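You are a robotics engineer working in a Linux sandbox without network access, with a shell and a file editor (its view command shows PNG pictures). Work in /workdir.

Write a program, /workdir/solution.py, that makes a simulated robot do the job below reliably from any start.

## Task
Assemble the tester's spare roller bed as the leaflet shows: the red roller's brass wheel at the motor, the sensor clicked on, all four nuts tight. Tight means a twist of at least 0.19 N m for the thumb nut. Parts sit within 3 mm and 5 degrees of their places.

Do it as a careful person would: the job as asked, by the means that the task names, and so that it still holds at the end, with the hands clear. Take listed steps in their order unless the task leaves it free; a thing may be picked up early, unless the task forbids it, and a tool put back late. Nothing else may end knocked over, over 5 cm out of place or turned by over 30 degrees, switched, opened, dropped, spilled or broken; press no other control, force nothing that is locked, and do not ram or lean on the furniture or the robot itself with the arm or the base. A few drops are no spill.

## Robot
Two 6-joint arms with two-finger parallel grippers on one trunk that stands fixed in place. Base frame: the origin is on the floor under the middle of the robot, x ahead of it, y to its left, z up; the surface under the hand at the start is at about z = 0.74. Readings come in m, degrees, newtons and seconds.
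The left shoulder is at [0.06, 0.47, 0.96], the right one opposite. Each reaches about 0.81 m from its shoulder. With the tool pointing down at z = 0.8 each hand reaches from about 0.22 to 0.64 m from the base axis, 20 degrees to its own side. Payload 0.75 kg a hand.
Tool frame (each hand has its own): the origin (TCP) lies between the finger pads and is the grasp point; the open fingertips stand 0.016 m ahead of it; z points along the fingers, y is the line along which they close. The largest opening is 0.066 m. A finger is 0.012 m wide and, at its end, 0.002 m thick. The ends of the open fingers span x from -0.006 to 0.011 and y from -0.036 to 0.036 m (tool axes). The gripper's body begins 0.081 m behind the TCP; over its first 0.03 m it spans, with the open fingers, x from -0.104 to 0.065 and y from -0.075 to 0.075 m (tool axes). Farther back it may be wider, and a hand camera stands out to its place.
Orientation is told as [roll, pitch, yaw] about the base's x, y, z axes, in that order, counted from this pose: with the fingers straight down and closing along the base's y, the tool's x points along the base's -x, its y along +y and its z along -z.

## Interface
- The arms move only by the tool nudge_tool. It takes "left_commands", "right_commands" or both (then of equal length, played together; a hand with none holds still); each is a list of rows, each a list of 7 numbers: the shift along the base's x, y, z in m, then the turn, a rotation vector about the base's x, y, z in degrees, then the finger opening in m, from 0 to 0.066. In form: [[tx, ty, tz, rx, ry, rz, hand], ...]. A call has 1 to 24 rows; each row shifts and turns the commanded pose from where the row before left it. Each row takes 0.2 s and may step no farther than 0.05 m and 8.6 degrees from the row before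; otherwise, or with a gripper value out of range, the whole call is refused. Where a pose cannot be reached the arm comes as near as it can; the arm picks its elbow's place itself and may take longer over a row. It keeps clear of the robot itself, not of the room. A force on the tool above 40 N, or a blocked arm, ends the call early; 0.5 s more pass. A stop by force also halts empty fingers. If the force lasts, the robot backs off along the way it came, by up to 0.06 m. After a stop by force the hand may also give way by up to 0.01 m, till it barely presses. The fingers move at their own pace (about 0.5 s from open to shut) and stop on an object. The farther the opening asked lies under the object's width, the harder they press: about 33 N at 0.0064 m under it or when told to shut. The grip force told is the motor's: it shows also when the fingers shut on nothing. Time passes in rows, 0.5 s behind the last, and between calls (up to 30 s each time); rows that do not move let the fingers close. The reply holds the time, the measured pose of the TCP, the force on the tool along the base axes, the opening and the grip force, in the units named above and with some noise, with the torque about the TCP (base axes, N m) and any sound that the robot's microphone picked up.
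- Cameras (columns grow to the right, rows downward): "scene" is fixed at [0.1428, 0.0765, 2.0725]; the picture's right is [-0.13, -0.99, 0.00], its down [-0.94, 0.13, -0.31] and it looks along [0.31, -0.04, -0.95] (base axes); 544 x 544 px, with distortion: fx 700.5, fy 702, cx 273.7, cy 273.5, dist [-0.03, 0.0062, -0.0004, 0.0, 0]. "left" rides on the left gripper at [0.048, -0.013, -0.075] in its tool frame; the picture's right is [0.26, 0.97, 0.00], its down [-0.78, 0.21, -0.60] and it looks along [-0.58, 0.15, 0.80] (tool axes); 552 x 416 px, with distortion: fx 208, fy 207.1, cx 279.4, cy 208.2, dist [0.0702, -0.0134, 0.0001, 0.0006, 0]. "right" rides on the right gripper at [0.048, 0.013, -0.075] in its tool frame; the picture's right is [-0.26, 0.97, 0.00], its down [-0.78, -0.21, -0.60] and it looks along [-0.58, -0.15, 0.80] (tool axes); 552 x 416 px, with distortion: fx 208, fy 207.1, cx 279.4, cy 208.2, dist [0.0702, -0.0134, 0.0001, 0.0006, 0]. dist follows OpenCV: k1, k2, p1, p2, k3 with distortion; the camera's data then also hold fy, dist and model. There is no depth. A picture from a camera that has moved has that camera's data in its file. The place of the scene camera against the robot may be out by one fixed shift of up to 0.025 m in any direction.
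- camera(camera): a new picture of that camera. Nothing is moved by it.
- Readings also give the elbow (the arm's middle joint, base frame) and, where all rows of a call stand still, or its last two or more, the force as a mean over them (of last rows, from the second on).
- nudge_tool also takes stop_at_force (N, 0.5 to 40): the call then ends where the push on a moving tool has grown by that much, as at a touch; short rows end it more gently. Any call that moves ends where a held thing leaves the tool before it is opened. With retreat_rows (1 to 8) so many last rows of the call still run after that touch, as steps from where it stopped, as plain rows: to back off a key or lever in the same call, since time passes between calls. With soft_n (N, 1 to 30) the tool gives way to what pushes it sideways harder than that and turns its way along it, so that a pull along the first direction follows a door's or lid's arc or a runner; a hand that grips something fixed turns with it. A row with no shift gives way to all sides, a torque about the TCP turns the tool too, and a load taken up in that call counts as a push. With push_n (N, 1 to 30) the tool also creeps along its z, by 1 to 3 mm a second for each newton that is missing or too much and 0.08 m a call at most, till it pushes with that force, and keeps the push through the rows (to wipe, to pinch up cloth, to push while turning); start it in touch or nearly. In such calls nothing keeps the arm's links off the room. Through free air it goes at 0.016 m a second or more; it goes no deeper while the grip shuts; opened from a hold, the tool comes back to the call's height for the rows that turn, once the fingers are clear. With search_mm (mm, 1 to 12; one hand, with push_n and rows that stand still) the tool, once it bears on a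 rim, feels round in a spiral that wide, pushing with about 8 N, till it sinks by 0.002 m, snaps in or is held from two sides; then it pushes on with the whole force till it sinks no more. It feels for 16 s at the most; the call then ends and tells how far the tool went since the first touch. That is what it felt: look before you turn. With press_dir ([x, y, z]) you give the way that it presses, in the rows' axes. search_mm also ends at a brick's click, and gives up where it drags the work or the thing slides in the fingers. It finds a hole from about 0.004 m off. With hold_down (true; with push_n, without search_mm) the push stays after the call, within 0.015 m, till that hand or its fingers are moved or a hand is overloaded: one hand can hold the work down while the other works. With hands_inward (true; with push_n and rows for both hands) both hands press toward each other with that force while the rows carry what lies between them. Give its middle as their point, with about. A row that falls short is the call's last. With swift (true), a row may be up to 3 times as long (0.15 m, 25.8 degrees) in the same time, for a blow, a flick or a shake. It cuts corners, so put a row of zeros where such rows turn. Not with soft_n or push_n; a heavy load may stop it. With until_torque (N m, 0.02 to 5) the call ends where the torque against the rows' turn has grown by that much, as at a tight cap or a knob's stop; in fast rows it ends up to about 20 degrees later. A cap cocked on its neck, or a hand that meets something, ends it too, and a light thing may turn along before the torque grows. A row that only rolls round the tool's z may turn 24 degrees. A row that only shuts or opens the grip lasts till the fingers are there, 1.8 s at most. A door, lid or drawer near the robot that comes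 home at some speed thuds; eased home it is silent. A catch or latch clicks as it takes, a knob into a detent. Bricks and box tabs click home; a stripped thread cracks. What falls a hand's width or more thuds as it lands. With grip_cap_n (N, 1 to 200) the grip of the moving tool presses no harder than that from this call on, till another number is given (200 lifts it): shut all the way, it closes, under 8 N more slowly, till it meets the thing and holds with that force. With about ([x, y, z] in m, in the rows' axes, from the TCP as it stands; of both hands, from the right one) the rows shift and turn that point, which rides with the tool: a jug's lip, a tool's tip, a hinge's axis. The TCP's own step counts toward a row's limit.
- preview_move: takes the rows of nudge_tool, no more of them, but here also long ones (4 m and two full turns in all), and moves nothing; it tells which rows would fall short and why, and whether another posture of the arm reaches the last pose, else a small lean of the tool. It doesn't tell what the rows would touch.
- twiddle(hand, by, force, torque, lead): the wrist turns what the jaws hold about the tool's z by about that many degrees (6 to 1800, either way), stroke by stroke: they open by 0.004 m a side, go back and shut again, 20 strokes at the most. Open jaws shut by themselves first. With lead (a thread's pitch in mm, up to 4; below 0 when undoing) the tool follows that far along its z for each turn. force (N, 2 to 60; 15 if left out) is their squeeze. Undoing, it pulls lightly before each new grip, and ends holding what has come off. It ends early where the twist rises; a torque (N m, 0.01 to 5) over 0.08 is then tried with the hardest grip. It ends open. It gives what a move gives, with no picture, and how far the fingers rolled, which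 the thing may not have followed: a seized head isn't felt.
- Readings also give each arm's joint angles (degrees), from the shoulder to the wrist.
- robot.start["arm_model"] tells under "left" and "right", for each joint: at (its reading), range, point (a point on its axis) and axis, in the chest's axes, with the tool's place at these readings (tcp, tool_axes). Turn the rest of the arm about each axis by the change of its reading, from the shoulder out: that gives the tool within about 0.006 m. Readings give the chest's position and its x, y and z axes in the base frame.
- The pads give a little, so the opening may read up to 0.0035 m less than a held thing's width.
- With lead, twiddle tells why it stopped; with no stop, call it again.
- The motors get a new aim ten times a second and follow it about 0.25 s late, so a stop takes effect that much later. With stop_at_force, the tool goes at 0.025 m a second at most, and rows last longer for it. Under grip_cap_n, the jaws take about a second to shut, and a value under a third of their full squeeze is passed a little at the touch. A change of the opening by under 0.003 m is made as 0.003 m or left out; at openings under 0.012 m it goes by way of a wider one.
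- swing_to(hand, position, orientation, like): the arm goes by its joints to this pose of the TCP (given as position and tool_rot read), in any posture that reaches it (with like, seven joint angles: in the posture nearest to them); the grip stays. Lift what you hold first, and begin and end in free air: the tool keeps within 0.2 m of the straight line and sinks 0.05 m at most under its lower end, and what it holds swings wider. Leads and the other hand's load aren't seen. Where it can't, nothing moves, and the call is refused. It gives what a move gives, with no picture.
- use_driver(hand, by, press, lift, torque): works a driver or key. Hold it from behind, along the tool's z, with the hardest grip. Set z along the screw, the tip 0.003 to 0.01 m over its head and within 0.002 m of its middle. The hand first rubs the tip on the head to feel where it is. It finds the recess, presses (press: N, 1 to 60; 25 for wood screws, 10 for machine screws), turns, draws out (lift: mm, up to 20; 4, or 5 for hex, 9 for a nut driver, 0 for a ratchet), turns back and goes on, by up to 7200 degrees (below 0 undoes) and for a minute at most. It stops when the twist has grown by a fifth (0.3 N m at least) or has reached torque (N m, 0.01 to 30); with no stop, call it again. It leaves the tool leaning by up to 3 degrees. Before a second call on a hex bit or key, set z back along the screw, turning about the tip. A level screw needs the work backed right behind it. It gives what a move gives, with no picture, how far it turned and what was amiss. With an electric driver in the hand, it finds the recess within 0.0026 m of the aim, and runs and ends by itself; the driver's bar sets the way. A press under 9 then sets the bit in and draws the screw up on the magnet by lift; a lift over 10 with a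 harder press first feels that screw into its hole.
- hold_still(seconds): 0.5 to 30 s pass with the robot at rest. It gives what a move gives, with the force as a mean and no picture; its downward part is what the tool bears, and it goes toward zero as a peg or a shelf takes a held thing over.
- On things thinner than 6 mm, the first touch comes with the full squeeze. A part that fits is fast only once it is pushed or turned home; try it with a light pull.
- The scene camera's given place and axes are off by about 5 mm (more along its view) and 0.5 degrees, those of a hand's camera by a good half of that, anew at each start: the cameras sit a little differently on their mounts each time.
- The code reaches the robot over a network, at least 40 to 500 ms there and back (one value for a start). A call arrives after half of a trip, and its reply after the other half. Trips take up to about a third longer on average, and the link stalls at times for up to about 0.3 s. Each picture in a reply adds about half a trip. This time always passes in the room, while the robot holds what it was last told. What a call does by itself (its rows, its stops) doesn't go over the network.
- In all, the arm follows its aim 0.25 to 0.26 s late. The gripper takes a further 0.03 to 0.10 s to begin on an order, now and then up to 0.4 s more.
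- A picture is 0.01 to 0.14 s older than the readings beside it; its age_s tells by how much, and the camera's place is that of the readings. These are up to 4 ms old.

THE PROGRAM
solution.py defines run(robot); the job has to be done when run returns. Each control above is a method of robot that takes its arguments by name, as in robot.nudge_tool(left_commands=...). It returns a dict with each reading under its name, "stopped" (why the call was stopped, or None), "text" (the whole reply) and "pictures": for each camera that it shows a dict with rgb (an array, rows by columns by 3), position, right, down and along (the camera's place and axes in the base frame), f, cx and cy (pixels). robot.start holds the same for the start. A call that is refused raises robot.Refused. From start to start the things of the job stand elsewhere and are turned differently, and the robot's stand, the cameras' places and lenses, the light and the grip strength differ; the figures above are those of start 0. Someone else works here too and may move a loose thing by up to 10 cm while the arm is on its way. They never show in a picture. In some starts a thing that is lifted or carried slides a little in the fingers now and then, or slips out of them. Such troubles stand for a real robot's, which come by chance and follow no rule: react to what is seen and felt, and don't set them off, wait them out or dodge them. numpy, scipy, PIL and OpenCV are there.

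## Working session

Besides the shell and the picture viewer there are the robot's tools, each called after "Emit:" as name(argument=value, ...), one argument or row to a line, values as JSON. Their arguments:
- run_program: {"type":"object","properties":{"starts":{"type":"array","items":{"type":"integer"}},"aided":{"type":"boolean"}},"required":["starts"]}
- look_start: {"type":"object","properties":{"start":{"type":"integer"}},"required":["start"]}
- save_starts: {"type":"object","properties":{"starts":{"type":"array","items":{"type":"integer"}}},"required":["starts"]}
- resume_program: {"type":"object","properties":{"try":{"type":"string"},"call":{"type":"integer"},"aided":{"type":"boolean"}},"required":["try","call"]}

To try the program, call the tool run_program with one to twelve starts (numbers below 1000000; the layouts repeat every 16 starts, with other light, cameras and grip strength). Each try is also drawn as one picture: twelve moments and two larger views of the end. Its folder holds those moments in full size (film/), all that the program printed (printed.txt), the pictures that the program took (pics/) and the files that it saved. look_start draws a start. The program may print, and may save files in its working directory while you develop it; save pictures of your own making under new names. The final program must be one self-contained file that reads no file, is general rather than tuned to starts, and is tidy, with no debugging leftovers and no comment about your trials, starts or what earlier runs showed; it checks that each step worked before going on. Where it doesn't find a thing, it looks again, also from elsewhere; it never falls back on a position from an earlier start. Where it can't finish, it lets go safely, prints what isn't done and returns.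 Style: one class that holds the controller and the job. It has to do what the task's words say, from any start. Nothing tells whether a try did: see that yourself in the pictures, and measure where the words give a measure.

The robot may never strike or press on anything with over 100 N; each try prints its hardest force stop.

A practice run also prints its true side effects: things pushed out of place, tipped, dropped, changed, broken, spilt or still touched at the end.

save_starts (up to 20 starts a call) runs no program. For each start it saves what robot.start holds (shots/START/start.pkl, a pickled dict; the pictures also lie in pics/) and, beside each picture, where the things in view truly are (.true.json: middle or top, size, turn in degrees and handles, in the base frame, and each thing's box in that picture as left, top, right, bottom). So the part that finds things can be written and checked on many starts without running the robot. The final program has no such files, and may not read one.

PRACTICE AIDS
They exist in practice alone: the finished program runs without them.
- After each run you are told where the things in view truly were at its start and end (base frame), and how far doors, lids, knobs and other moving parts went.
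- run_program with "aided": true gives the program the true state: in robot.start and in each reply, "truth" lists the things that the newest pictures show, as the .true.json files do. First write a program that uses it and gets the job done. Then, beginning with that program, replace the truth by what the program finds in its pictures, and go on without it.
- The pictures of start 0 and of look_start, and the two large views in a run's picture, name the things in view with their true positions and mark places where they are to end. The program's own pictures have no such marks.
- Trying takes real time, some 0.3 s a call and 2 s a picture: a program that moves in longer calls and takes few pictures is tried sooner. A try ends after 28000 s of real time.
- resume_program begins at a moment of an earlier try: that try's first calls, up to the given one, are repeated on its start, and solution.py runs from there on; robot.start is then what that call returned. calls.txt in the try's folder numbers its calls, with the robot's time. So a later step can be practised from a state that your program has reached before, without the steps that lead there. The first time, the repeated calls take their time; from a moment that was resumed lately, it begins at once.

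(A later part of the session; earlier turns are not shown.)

View /workdir/pics/a.png

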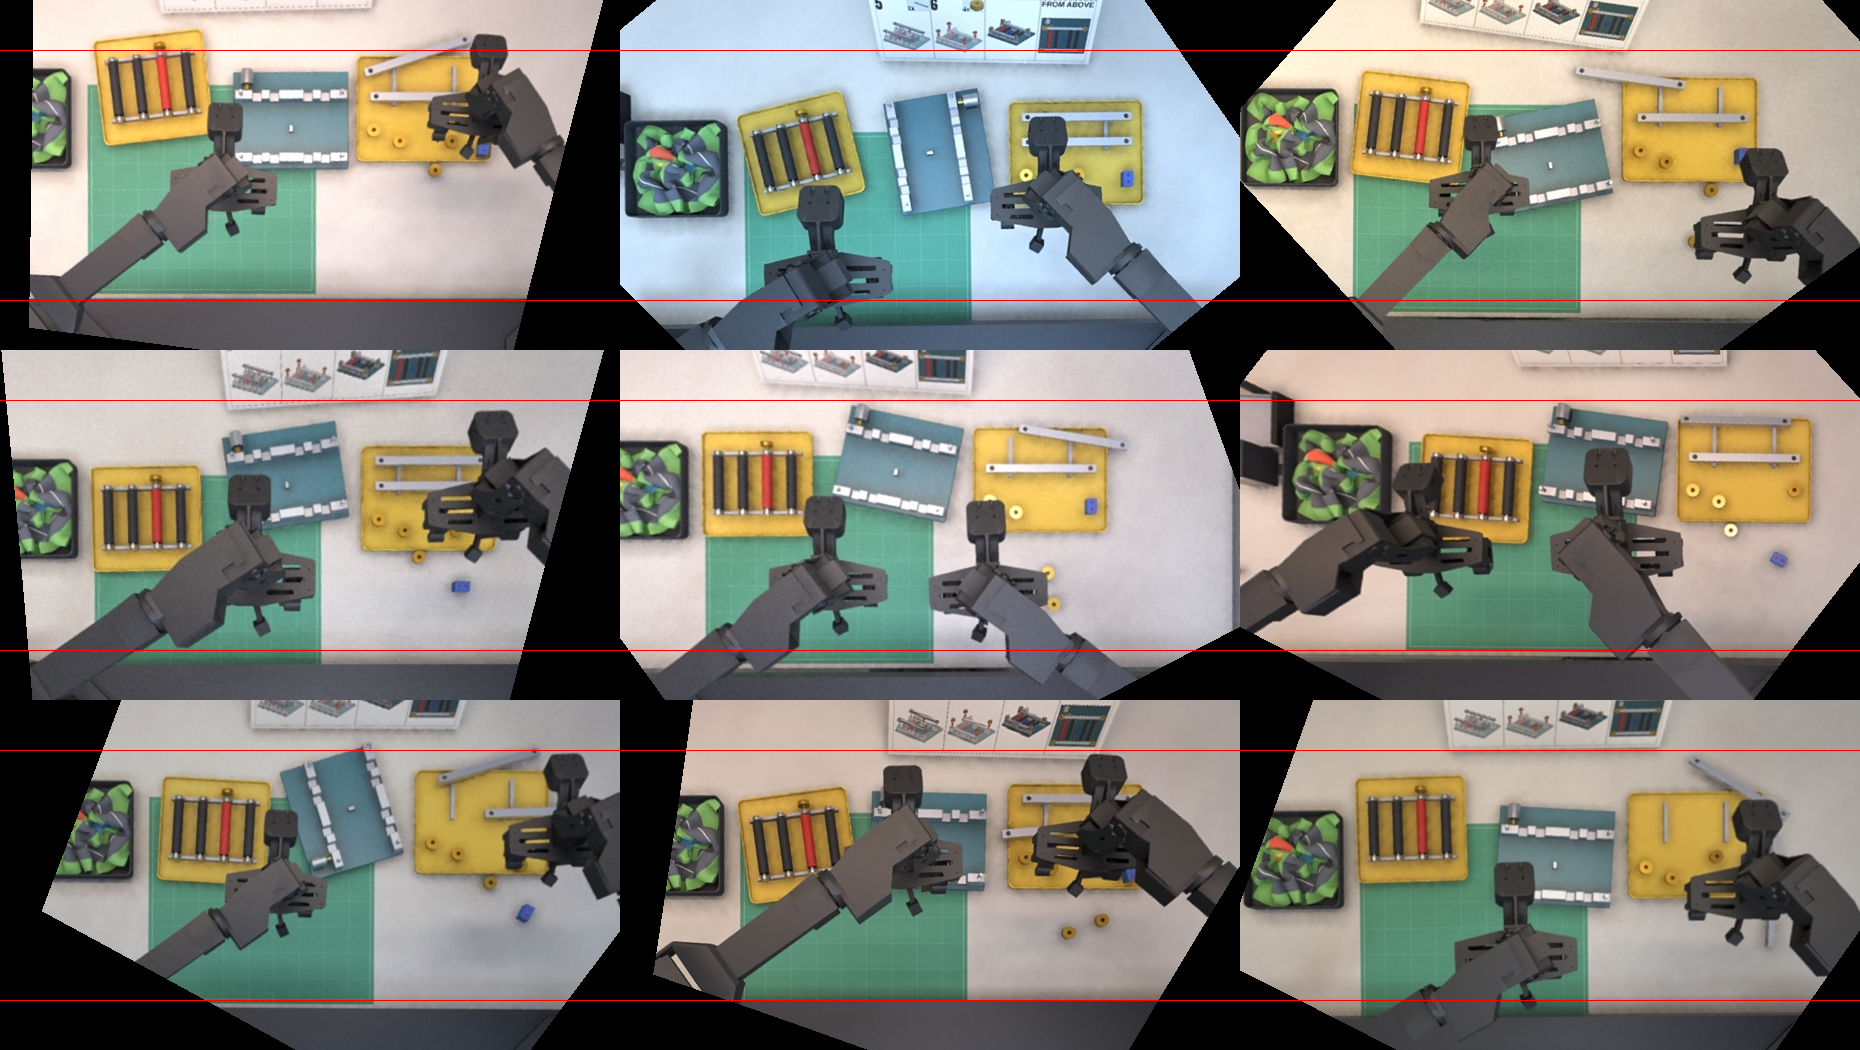

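```bash
cd /workdir && ls -la . src dev && cat src/a_geometry.py src/b_models.py
```

```text
.:
total 36
drwxr-xr-x  8 agent agent 4096 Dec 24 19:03 .
drwxr-xr-x 22 root  root  4096 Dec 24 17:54 ..
drwxr-xr-x  3 agent agent 4096 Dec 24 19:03 dev
drwxr-xr-x  2 agent agent 4096 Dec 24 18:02 pics
drwxr-xr-x 18 agent agent 4096 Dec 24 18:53 runs
drwxr-xr-x 18 agent agent 4096 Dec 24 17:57 shots
-rw-r--r--  1 agent agent  827 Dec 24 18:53 solution.py
drwxr-xr-x  2 agent agent 4096 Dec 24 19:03 src
drwxr-xr-x  3 agent agent 4096 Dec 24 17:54 start0

dev:
total 168
drwxr-xr-x 3 agent agent  4096 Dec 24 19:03 .
drwxr-xr-x 8 agent agent  4096 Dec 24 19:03 ..
drwxr-xr-x 2 agent agent  4096 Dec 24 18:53 __pycache__
-rw-r--r-- 1 agent agent  2349 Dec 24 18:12 ba.py
-rw-r--r-- 1 agent agent  3135 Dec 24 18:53 ctl.py
-rw-r--r-- 1 agent agent  2255 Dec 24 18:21 ex.py
-rw-r--r-- 1 agent agent  5725 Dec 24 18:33 fing.pkl
-rw-r--r-- 1 agent agent  2026 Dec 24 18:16 fm.py
-rw-r--r-- 1 agent agent 33558 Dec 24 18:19 fpar.pkl
-rw-r--r-- 1 agent agent  1167 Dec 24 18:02 geo.py
-rw-r--r-- 1 agent agent  1263 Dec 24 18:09 kin.py
-rw-r--r-- 1 agent agent  1528 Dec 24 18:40 lay.py
-rw-r--r-- 1 agent agent   675 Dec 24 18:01 mont.py
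-rw-r--r-- 1 agent agent  1055 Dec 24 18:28 plot.py
-rw-r--r-- 1 agent agent  1161 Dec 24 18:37 pm.py
-rw-r--r-- 1 agent agent   822 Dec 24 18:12 t1.py
-rw-r--r-- 1 agent agent  1124 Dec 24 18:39 t10.py
-rw-r--r-- 1 agent agent  1031 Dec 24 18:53 t11.py
-rw-r--r-- 1 agent agent   478 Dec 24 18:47 t12.py
-rw-r--r-- 1 agent agent   747 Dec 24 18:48 t13.py
-rw-r--r-- 1 agent agent   597 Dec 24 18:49 t14.py
-rw-r--r-- 1 agent agent   651 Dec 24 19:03 t15.py
-rw-r--r-- 1 agent agent   876 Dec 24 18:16 t2.py
-rw-r--r-- 1 agent agent  1306 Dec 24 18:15 t3.py
-rw-r--r-- 1 agent agent  1332 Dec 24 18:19 t4.py
-rw-r--r-- 1 agent agent  2120 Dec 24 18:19 t5.py
-rw-r--r-- 1 agent agent  2077 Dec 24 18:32 t6.py
-rw-r--r-- 1 agent agent  3976 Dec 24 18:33 t7.py
-rw-r--r-- 1 agent agent  3118 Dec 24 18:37 t8.py
-rw-r--r-- 1 agent agent   759 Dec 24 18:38 t9.py
-rw-r--r-- 1 agent agent  8651 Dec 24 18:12 vis.py

src:
total 32
drwxr-xr-x 2 agent agent 4096 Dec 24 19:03 .
drwxr-xr-x 8 agent agent 4096 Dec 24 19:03 ..
-rw-r--r-- 1 agent agent 2924 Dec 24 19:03 a_geometry.py
-rw-r--r-- 1 agent agent 5832 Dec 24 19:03 b_models.py
-rw-r--r-- 1 agent agent 8629 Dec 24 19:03 c_vision.py
"""Assembles the spare roller bed: sensor, four rollers, two clamp bars, four thumb nuts.

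Parts are located by fitting their edges to the pictures. The bed's frame also serves as the
calibration target for both arms and the scene camera. Poses are 4 x 4 matrices in metres.
"""
from itertools import product
from types import SimpleNamespace as Record

import cv2
import numpy as np
from scipy.spatial import ConvexHull
from scipy.spatial.transform import Rotation

MM = 0.001
TABLE = 0.74
PLATE_TOP = TABLE + 12 * MM
DOWN = np.diag([-1.0, 1.0, -1.0])
UP = np.array([0.0, 0.0, 1.0])


# Poses

def pose(p=(0, 0, 0), R=None):
    T = np.eye(4)
    T[:3, 3] = p
    if R is not None:
        T[:3, :3] = R
    return T


def turn(vector):
    return cv2.Rodrigues(np.array(vector, float))[0]


def yawed(angle):
    return turn([0, 0, angle])


def heading(v):
    return np.arctan2(v[1], v[0])


def wrap(angle, period=2 * np.pi):
    return (angle + period / 2) % period - period / 2


def unit(v):
    return v / np.linalg.norm(v, axis=-1, keepdims=True)


def squared_up(axes):
    """The rotation whose columns are nearest to these axes."""
    u, _, vt = np.linalg.svd(np.transpose(axes))
    return u @ vt


def inv(T):
    return pose(-T[:3, :3].T @ T[:3, 3], T[:3, :3].T)


def carry(T, points):
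    return np.asarray(points, float) @ T[:3, :3].T + T[:3, 3]


def twist(x):
    return pose(x[:3], turn(x[3:]))


def untwist(T):
    return np.r_[T[:3, 3], Rotation.from_matrix(T[:3, :3]).as_rotvec()]


def gap(A, B):
    """The shift and the turn, in base axes, that lead from pose A to pose B."""
    return untwist(pose(B[:3, 3] - A[:3, 3], B[:3, :3] @ A[:3, :3].T))


def spread(mm, degrees, about=None):
    """Covariance of a pose that is uncertain along and about the axes of `about`."""
    sigma = np.r_[np.broadcast_to(mm, 3) * MM, np.radians(np.broadcast_to(degrees, 3))]
    A = np.eye(6)
    if about is not None:
        A[:3, :3] = A[3:, 3:] = about[:3, :3]
        A[:3, 3:] = np.cross(about[:3, 3], about[:3, :3].T).T
    return A @ np.diag(sigma ** 2) @ A.T


def forward(arm, q):
    """The tool's pose and Jacobian at joint angles q."""
    R, t, axes, points = np.eye(3), np.zeros(3), [], []
    for axis, point, angle in zip(arm.axes, arm.points, q - arm.zero):
        axes.append(R @ axis)
        points.append(R @ point + t)
        R = R @ turn(axis * angle)
        t = points[-1] - R @ point
    T = pose(t, R) @ arm.home
    return T, np.vstack([np.cross(axes, T[:3, 3] - points).T, np.transpose(axes)])


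def inverse(arm, goal, q):
    """The joint angles next to q that bring the tool to the goal."""
    for _ in range(30):
        T, J = forward(arm, q)
        error = gap(T, goal)
        if np.abs(error).max() < 1e-6:
            break
        step = np.linalg.solve(J.T @ J + 1e-6 * np.eye(6), J.T @ error)
        q = q + step * min(1, 0.4 / np.abs(step).max())
    return q


# Shapes, given in millimetres: edge samples to match, and convex solids that hide them

def new_shape(step):
    return Record(step=step, points=[], tangents=[], rods=[], solids=[])


def between(a, b, count):
    return a + np.outer((np.arange(count) + 0.5) / count, b - a)


def add_line(shape, a, b):
    a, b = np.array(a, float), np.array(b, float)
    count = max(1, round(np.linalg.norm(b - a) / shape.step))
    shape.points += list(between(a, b, count))
    shape.tangents += [unit(b - a)] * count


def add_prism(shape, outline, depth):
    near = np.array(outline, float)
    far = near + depth
    for i in range(len(near)):
        add_line(shape, near[i - 1], near[i])
        add_line(shape, far[i - 1], far[i])
        add_line(shape, near[i], far[i])


def add_box(shape, xs, ys, zs):
    add_prism(shape, [(xs[i], ys[j], zs[0]) for i, j in ((0, 0), (1, 0), (1, 1), (0, 1))],
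              (0, 0, zs[1] - zs[0]))
    shape.solids.append(list(product(xs, ys, zs)))


def circle(centre, axis, radius, count):
    u = unit(np.cross(axis, (1.0, 0, 0)))
    angles = 2 * np.pi * (np.arange(count) + 0.5) / count
    spokes = np.outer(np.cos(angles), u) + np.outer(np.sin(angles), np.cross(axis, u))
    return centre + radius * spokes, np.cross(axis, spokes)


def add_circle(shape, centre, radius, axis=UP):
    points, tangents = circle(centre, axis, radius, max(16, int(2 * np.pi * radius / shape.step)))
    shape.points += list(points)
    shape.tangents += list(tangents)


def add_rod(shape, a, b, radius):
    a, b = np.array(a, float), np.array(b, float)
    axis = unit(b - a)
    for end in (a, b):
        add_circle(shape, end, radius, axis)
    count = max(2, int(np.linalg.norm(b - a) / shape.step))
    shape.rods.append((between(a, b, count) * MM, axis, radius * MM))
    shape.solids.append(np.vstack([circle(end, axis, radius, 12)[0] for end in (a, b)]))


def finished(shape):
    shape.points, shape.tangents = np.array(shape.points) * MM, np.array(shape.tangents)
    shape.solids = [np.array(solid) * MM for solid in shape.solids]
    faces = [np.unique(ConvexHull(solid).equations.round(7), axis=0) for solid in shape.solids]
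    most = max(map(len, faces))
    shape.planes = np.array([f[np.arange(most) % len(f)] for f in faces], np.float32)
    return shape


RAIL_Y, RAIL_TOP, STUD_X, STUD_TOP, AXLE_Z = 61, 27, 98, 47, 18.7
NOTCHES = (-67, -33, 33, 67)


def frame_shape():
    """Origin on the plate under the sensor's peg; the motor is at -x on the +y side."""
    shape = new_shape(3)
    add_box(shape, (-114, 114), (-77.2, 114), (-11, 0))
    sides = [-109.8] + [x + s * 8.55 for x in NOTCHES for s in (-1, 1)] + [109.8]
    teeth = [[(a, 10.6), (a, 25.2), (a + 1.2, RAIL_TOP), (b - 1.2, RAIL_TOP), (b, 25.2), (b, 10.6)]
             for a, b in zip(sides[::2], sides[1::2])]
    foot = [(sides[-1], 0), (sides[0], 0)]
    for y in (-RAIL_Y, RAIL_Y):
        add_prism(shape, [(x, y - 8, z) for x, z in foot + sum(teeth, [])[1:-1]], (0, 16, 0))
        for outline in teeth + [foot + [teeth[0][0], teeth[-1][-1]]]:
            shape.solids.append([(x, y + s, z) for x, z in outline for s in (-8, 8)])
        for x in (-STUD_X, STUD_X):
            add_rod(shape, (x, y, RAIL_TOP), (x, y, STUD_TOP - 1.1), 3.8)
            add_circle(shape, (x, y, STUD_TOP + 0.1), 2.9)
    add_box(shape, (-3.9, 3.9), (-7, 7), (0, 6.1))
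    add_box(shape, (-3, 3), (-6, 6), (6.1, 8))
    add_rod(shape, (-86.2, 82.9, 19), (-86.2, 110.9, 19), 11.8)
    add_rod(shape, (-86.2, 71.8, 19), (-86.2, 80.2, 19), 5.3)
    return finished(shape)


def sensor_shape():
    """Origin in the middle of the top."""
    shape = new_shape(2)
    add_box(shape, (-9.7, 9.7), (-14.8, 14.8), (-23.3, 0))
    for y in (-7, 7):
        add_circle(shape, (0, y, 0.55), 3.25)
    return finished(shape)


def roller_shape(wheel):
    """Origin in the middle of the body, the axis along y, the brass wheel at +y."""
    shape = new_shape(3)
    add_rod(shape, (0, -49.8, 0), (0, 49.8, 0), 10)
    for s in (-1, 1):
        add_rod(shape, (0, s * 53.6, 0), (0, s * 63.2, 0), 7.9)
    if wheel:
        add_rod(shape, (0, 72, 0), (0, 79.8, 0), 11.9)
    return finished(shape)


def bar_shape():
    """Origin in the middle of the top, the length along x."""
    shape = new_shape(4)
    add_box(shape, (-109.9, 109.9), (-8, 8), (-11.6, 0))
    for x in (-STUD_X, STUD_X):
        add_circle(shape, (x, 0, 0), 4.55)
    return finished(shape)


def nut_shape():
    """Origin in the middle of the top; the narrow collar is underneath."""
    shape = new_shape(2)
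    add_rod(shape, (0, 0, -9.4), (0, 0, 0), 12.6)
    add_rod(shape, (0, 0, -15), (0, 0, -9.4), 8)
    add_circle(shape, (0, 0, 0), 4.1)
    return finished(shape)


def finger_shape(opening):
    """Both fingers in the tool's frame."""
    tip, heel = (9.1, 0.4, 17), (-0.7, 0, 15.8)
    bend, root, back = (-10.4, 2.7, -10.8), (-22.8, 6.1, -45.3), (18.2, 23.6, -31.5)
    apex, kink, corner = (2.5, 2.05, -1.5), (9.8, 5.4, -37), (-16.9, 7.3, -55.6)
    edges = ((tip, heel), (heel, bend), (bend, root), (tip, back), (apex, kink), (apex, corner),
             ((2, 7.5, -55.6), corner))
    wedge = [tip, heel, bend, root, back, (18, 5, -31.5), (-24, 7, -58), (-10, 24, -31.5)]
    knuckle = [(x, y, z) for x, z in ((18, -31), (24, -37), (26, -46), (22, -54), (0, -50))
               for y in (6, 28)]
    base = list(product((-24, 18), (7, 30), (-56, -72)))
    shape = new_shape(2.5)
    for side in (-1, 1):
        def placed(points):
            return (np.array(points) + (0, opening / MM / 2, 0)) * (1, side, 1)
        for edge in edges:
            a, b = placed(edge)
            add_line(shape, a, a + (b - a) * (0.8 if edge[1] is back else 1))
        shape.solids += [placed(solid) for solid in (wedge, knuckle, base)]
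    return finished(shape)
```

```bash
cd /workdir && cat src/c_vision.py dev/ctl.py solution.py
```

```text
# Fitting a shape's edges to a picture

def make_view(picture):
    rgb = np.asarray(picture["rgb"])
    axes = [picture[name] for name in ("right", "down", "along")]
    return Record(
        T=pose(picture["position"], squared_up(axes)), rgb=rgb,
        image=cv2.GaussianBlur(np.sqrt(rgb.astype(np.float32) / 255 + 0.02), (0, 0), 0.6),
        focus=np.array([picture["f"], picture.get("fy", picture["f"])]),
        centre=np.array([picture["cx"], picture["cy"]]),
        distortion=picture.get("dist", (0, 0, 0, 0, 0)), free=np.ones(rgb.shape[:2], bool))


def project(view, points):
    depth = np.maximum(points[..., 2], MM)
    x, y = points[..., 0] / depth, points[..., 1] / depth
    r = np.minimum(x * x + y * y, 3.3)
    k1, k2, p1, p2, k3 = view.distortion
    gain = 1 + r * (k1 + r * (k2 + r * k3))
    bent = [x * gain + 2 * p1 * x * y + p2 * (r + 2 * x * x),
            y * gain + p1 * (r + 2 * y * y) + 2 * p2 * x * y]
    return np.stack(bent, -1) * view.focus + view.centre


def sample(image, pixels):
    pixels = pixels.astype(np.float32)
    return cv2.remap(image, pixels[..., 0], pixels[..., 1], cv2.INTER_LINEAR,
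                     borderMode=cv2.BORDER_REPLICATE)


def is_free(view, pixels):
    height, width = view.free.shape
    u, v = np.moveaxis(np.rint(np.clip(pixels, 0, (width - 1, height - 1))).astype(int), -1, 0)
    return (u > 2) & (u < width - 3) & (v > 2) & (v < height - 3) & view.free[v, u]


def cover(view, shape, T):
    """Marks what a shape hides in the view, so that nothing is matched there."""
    mask = np.zeros(view.free.shape, np.uint8)
    for solid in shape.solids:
        corners = carry(T, solid)
        points = np.vstack([corners, ((corners[:, None] + corners) / 2).reshape(-1, 3)])
        pixels = project(view, points[points[:, 2] > 5 * MM]).clip(-2000, 2000)
        if len(pixels) > 2:
            cv2.fillConvexPoly(mask, cv2.convexHull(np.rint(pixels).astype(np.int32)), 1)
    view.free = view.free & (cv2.dilate(mask, np.ones((7, 7), np.uint8)) == 0)


def hidden(shape, eye, points):
    """Which points lie behind one of the shape's solids, seen from the eye."""
    normals, offsets = shape.planes[..., :3].reshape(-1, 3), shape.planes[..., 3].ravel() + 1e-4
    a = normals @ eye.astype(np.float32) + offsets
    b = points.astype(np.float32) @ normals.T + offsets
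    with np.errstate(divide="ignore", invalid="ignore"):
        t = a / (a - b)
    size = (len(points),) + shape.planes.shape[:2]
    enter = np.where(a > 0, np.where(b > 0, 2, t), 0).reshape(size).max(2)
    leave = np.where((a <= 0) & (b > 0), t, 1).reshape(size).min(2)
    return (enter < leave).any(1)


def visible_edges(shape, T, others=()):
    """Edge samples of a shape at T in the camera; `others` are shapes in its own frame."""
    eye = inv(T)[:3, 3]
    points, tangents = [shape.points], [shape.tangents]
    for spine, axis, radius in shape.rods:
        sight = eye - spine[0]
        sight -= axis * (sight @ axis)
        ratio = radius / max(np.linalg.norm(sight), radius)
        if ratio < 0.8:
            side = np.cross(axis, unit(sight)) * np.sqrt(1 - ratio ** 2)
            points += [spine + radius * (unit(sight) * ratio + s * side) for s in (-1, 1)]
            tangents.append(np.tile(axis, (2 * len(spine), 1)))
    points, tangents = np.concatenate(points), np.concatenate(tangents)
    for other, place in [(shape, pose()), *others]:
        back = inv(place)
        seen = ~hidden(other, carry(back, eye), carry(back, points))
        points, tangents = points[seen], tangents[seen]
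    return points, tangents


def in_picture(view, T, points, tangents):
    """The samples that show in the view, with their pixels and edge normals."""
    ahead = carry(T, points)
    pixels = project(view, ahead)
    along = project(view, ahead + 1e-4 * tangents @ T[:3, :3].T) - pixels
    long_enough = np.linalg.norm(along, axis=1) * ahead[:, 2] > 0.2e-4 * view.focus[0]
    shown = is_free(view, pixels) & (ahead[:, 2] > 0.015) & long_enough
    return points[shown], pixels[shown], unit(along[shown])[:, ::-1] * (-1, 1)


def match_edges(view, pixels, normals, sigma):
    """For each sample, the offset of the likeliest edge along its normal, and its weight."""
    reach = np.ceil(2.5 * sigma) + 2
    steps = np.arange(-reach, reach + 0.1, 0.5)
    lines = pixels[:, None] + normals[:, None] * steps[:, None]
    along = (normals[:, ::-1] * (1, -1))[:, None]
    profile = sum(sample(view.image, lines + k * along) for k in (-1, 0, 1)) / 3
    slope = np.linalg.norm(profile[:, 2:] - profile[:, :-2], axis=2)
    a, b, c = slope[:, :-2], slope[:, 1:-1], slope[:, 2:]
    offset = steps[2:-2] + 0.25 * (a - c) / np.minimum(a - 2 * b + c, -1e-9)
    weight = ((b >= a) & (b > c)) * b * b / (b * b + 0.025 ** 2)
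    weight = weight * np.exp(-0.5 * (offset / sigma) ** 2)
    best = np.arange(len(pixels)), weight.argmax(1)
    return offset[best], weight[best]


def refine(view, shape, T, guess, doubt, others=(), sigmas=(3, 2, 1.5, 1, 0.7, 0.7)):
    """Pulls the pose T onto the nearest edges, held back by the guess and its covariance."""
    prior = np.linalg.inv(doubt)
    for i, sigma in enumerate(sigmas):
        if i % 2 == 0:
            edges = visible_edges(shape, T, others)
        points, pixels, normals = in_picture(view, T, *edges)
        if len(points) < 10:
            return Record(T=T, doubt=doubt, score=0, support=0)
        offset, weight = match_edges(view, pixels, normals, sigma)
        moved = project(view, carry(T, points[:, None] + 1e-5 * np.eye(3))) - pixels[:, None]
        slope = np.einsum("nkj,nj->nk", moved, normals) * 1e5
        J = np.c_[slope, np.cross(points, slope)]
        weighted = J.T * weight / (2 * sigma) ** 2
        information = weighted @ J + prior
        pull = weighted @ offset - prior @ untwist(inv(guess) @ T)
        T = T @ twist(np.linalg.solve(information, pull))
    return Record(T=T, doubt=np.linalg.inv(information), score=weight.mean(), support=weight.sum())


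def edge_maps(image, free, blur, floor=0.025):
    """Edge strength in eight directions, widened by `blur` pixels."""
    gx, gy = (cv2.Sobel(image, cv2.CV_32F, k, 1 - k, scale=1 / 8) for k in (1, 0))
    xx, yy, xy = (gx * gx).sum(2), (gy * gy).sum(2), (gx * gy).sum(2)
    strength = (xx + yy) / (xx + yy + floor ** 2) * free
    double_angle = np.arctan2(2 * xy, xx - yy)
    maps = []
    for k in range(8):
        edges = (strength * np.exp(4 * np.cos(double_angle - k * np.pi / 4) - 4)).astype(np.float32)
        edges = cv2.dilate(edges, np.ones((blur // 2 * 2 + 1,) * 2, np.uint8))
        edges = cv2.GaussianBlur(edges, (0, 0), blur / 2)
        maps.append(edges - 0.7 * cv2.GaussianBlur(edges, (0, 0), 3 * blur))
    return np.array(maps)


def direction_of(normals):
    return np.rint(heading(normals.T) * 8 / np.pi).astype(int) % 8


def search(view, shape, guess, doubt, others=(), keep=5):
    """The best fit of a shape among poses drawn around the guess."""
    random = np.random.default_rng(0)
    points, _, normals = in_picture(view, guess, *visible_edges(shape, guess, others))
    fits = [refine(view, shape, guess, guess, doubt, others)]
    if len(points) < 10:
        return fits[0]
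    chosen = random.permutation(len(points))[:250]
    points, directions = points[chosen], direction_of(normals[chosen])
    maps, root = edge_maps(view.image, view.free, 4), np.linalg.cholesky(doubt)

    def rate(draws):
        x = draws @ root.T
        turned = points @ Rotation.from_rotvec(x[:, 3:]).as_matrix().transpose(0, 2, 1)
        pixels = project(view, carry(guess, turned + x[:, None, :3]))
        at = np.rint(pixels.clip(0, np.subtract(view.free.shape[::-1], 1))).astype(int)
        return maps[directions, at[..., 1], at[..., 0]].mean(1) - 0.002 * (draws ** 2).sum(1)

    draws = random.normal(size=(3000, 6)) * 1.2
    for scatter, best in ((0.3, 60), (0.12, 30)):
        draws = draws[np.argsort(-rate(draws))[:best]]
        brood = draws[:, None] + random.normal(size=(best, 40, 6)) * scatter
        brood[:, 0] = draws
        draws = brood[np.arange(best), rate(brood.reshape(-1, 6)).reshape(best, 40).argmax(1)]
    tried = [project(view, carry(fits[0].T, points))]
    for draw in draws[np.argsort(-rate(draws))]:
        T = guess @ twist(root @ draw)
        pixels = project(view, carry(T, points))
        if len(fits) <= keep and all(np.abs(pixels - p).sum(1).mean() > 3 for p in tried):
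            tried.append(pixels)
            fits.append(refine(view, shape, T, guess, doubt, others))
    return max(fits, key=lambda fit: fit.support * fit.score)


from vis import *
JOINTS=[0,1,3,4,5,6]
DOWN=np.diag([-1.,1,-1])
def turn(v): return cv2.Rodrigues(np.asarray(v,float))[0]
def forward(arm,q):
    R,t=np.eye(3),np.zeros(3); axes=[];points=[]
    for axis,point,angle in zip(arm.axes,arm.points,q-arm.zero):
        axes.append(R@axis);points.append(R@point+t)
        R=R@turn(axis*angle); t=points[-1]-R@point
    T=pose(t,R)@arm.home
    return T,np.vstack([np.cross(axes,T[:3,3]-points).T,np.transpose(axes)])
def gap(A,B): return np.r_[B[:3,3]-A[:3,3],Rotation.from_matrix(B[:3,:3]@A[:3,:3].T).as_rotvec()]
def inverse(arm,goal,q):
    q=q.copy()
    for _ in range(40):
        T,J=forward(arm,q); e=gap(T,goal)
        if np.abs(e).max()<1e-6: break
        d=np.linalg.solve(J.T@J+1e-6*np.eye(6),J.T@e); q+=d*min(1,0.4/np.abs(d).max())
    return q
class Ctl:
    SLACK=np.radians([0.2,0.8,0.45,0.1,0.28,0.2])
    def __init__(s,robot):
        s.robot=robot; s.arms={}; s.log=[]
        for name in('left','right'):
            m=robot.start['arm_model'][name]; o=np.array(robot.start['chest position'])
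            axes=np.array(m['axis'])[JOINTS]; u,_,vt=np.linalg.svd(np.array(m['tool_axes']).T)
            s.arms[name]=NS(name=name,zero=np.radians(m['at'])[JOINTS],points=np.array(m['point'])[JOINTS]+o,axes=axes/np.linalg.norm(axes,axis=1)[:,None],home=pose(m['tcp']+o,u@vt),sag=np.zeros(6),opening=0.066)
        s.read(robot.start)
        for a in s.arms.values(): a.aim=inverse(a,pose(a.T[:3,3],DOWN),a.q)
        s.k=1; s.gain=1; s.relax=True
    def read(s,reply):
        s.last=reply
        for n,a in s.arms.items():
            T=pose(reply[n+'_position'],Rotation.from_euler('xyz',reply[n+'_tool_rot'],degrees=True).as_matrix()@DOWN)
            a.q=inverse(a,T,np.radians(reply[n+'_joint angles'])[JOINTS]); a.T=T
    def send(s,a,aims,**k):
        rows=[]; A=forward(a,a.aim)[0]
        for q in aims:
            B=forward(a,q)[0]; e=gap(A,B); n=int(max(np.linalg.norm(e[:3])/0.048,np.linalg.norm(e[3:])/0.147))+1
            rows+=[[*(e[:3]/n).tolist(),*np.degrees(e[3:]/n).tolist(),a.opening]]*n; A=B
        a.aim=aims[-1].copy()
        for i in range(0,len(rows),24):
            s.read(s.robot.nudge_tool(**{a.name+'_commands':rows[i:i+24]},**k))
            if s.last['stopped']: a.aim=a.q.copy(); print(s.last['stopped']); return False
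        return True
    def move(s,a,goal,step=0.03,tag=''):
        q0=a.q.copy(); q1=inverse(a,goal,q0); p0=a.T[:3,3]
        n=int(max(np.linalg.norm(goal[:3,3]-p0)/step,np.abs(q1-q0).max()/0.12))+1
        path=[q0]
        for t in np.arange(1,n+1)/n:
            q=q0+t*(q1-q0); T=forward(a,q)[0]; T[:3,3]=p0+t*(goal[:3,3]-p0); path.append(inverse(a,T,q))
        way=np.clip(np.diff(path,axis=0)*n/np.radians(0.12),-1,1); lead=way*s.SLACK*s.k
        aims=[q0+lead[0]]+list(path[1:]+lead)+([q1+lead[-1],q1] if s.relax else [])
        sag=a.sag.copy(); ok=s.send(a,np.array(aims)+a.sag)
        s.log.append(dict(arm=a.name,q0=q0,q1=q1,q=a.q.copy(),sag=sag,way=way[-1],n=n,err=gap(goal,a.T),tag=tag,F=s.last[a.name+'_force'],t=s.last['time']))
        if ok: a.sag=a.sag+(q1-a.q)*(s.gain if n<4 else 0.7)
import sys,pickle; sys.path.insert(0,'/workdir/dev')
from ctl import *
def run(robot):
    c=Ctl(robot); rng=np.random.default_rng(0)
    c.move(c.arms['left'],pose([0.3,0.45,1.0],DOWN))
    a=c.arms['right']
    for k in range(24):
        c.k,c.gain,c.relax=[(1,0.3,True),(0.75,0.3,True),(0.8,0.3,False)][k%3]; t='ABC'[k%3]
        r=rng.uniform(0.33,0.585); h=np.radians(rng.uniform(15,70)); p=np.array([0.06+r*np.cos(h),-0.47+r*np.sin(h),0.88])
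        R=yawed(h+rng.uniform(-1.2,1.2))@DOWN
        for i in range(3): c.move(a,pose(p,R),tag=t+'far%d'%i)
        for i in range(1):
            p=p+[*rng.normal(0,0.002,2),0]
            for j in range(3): c.move(a,pose(p,R),tag=t+'side%d'%j)
        for i in range(3): p=p-[0,0,0.006]; c.move(a,pose(p,R),0.005,tag=t+'down%d'%i)
    pickle.dump(c.log,open('log.pkl','wb'))
```

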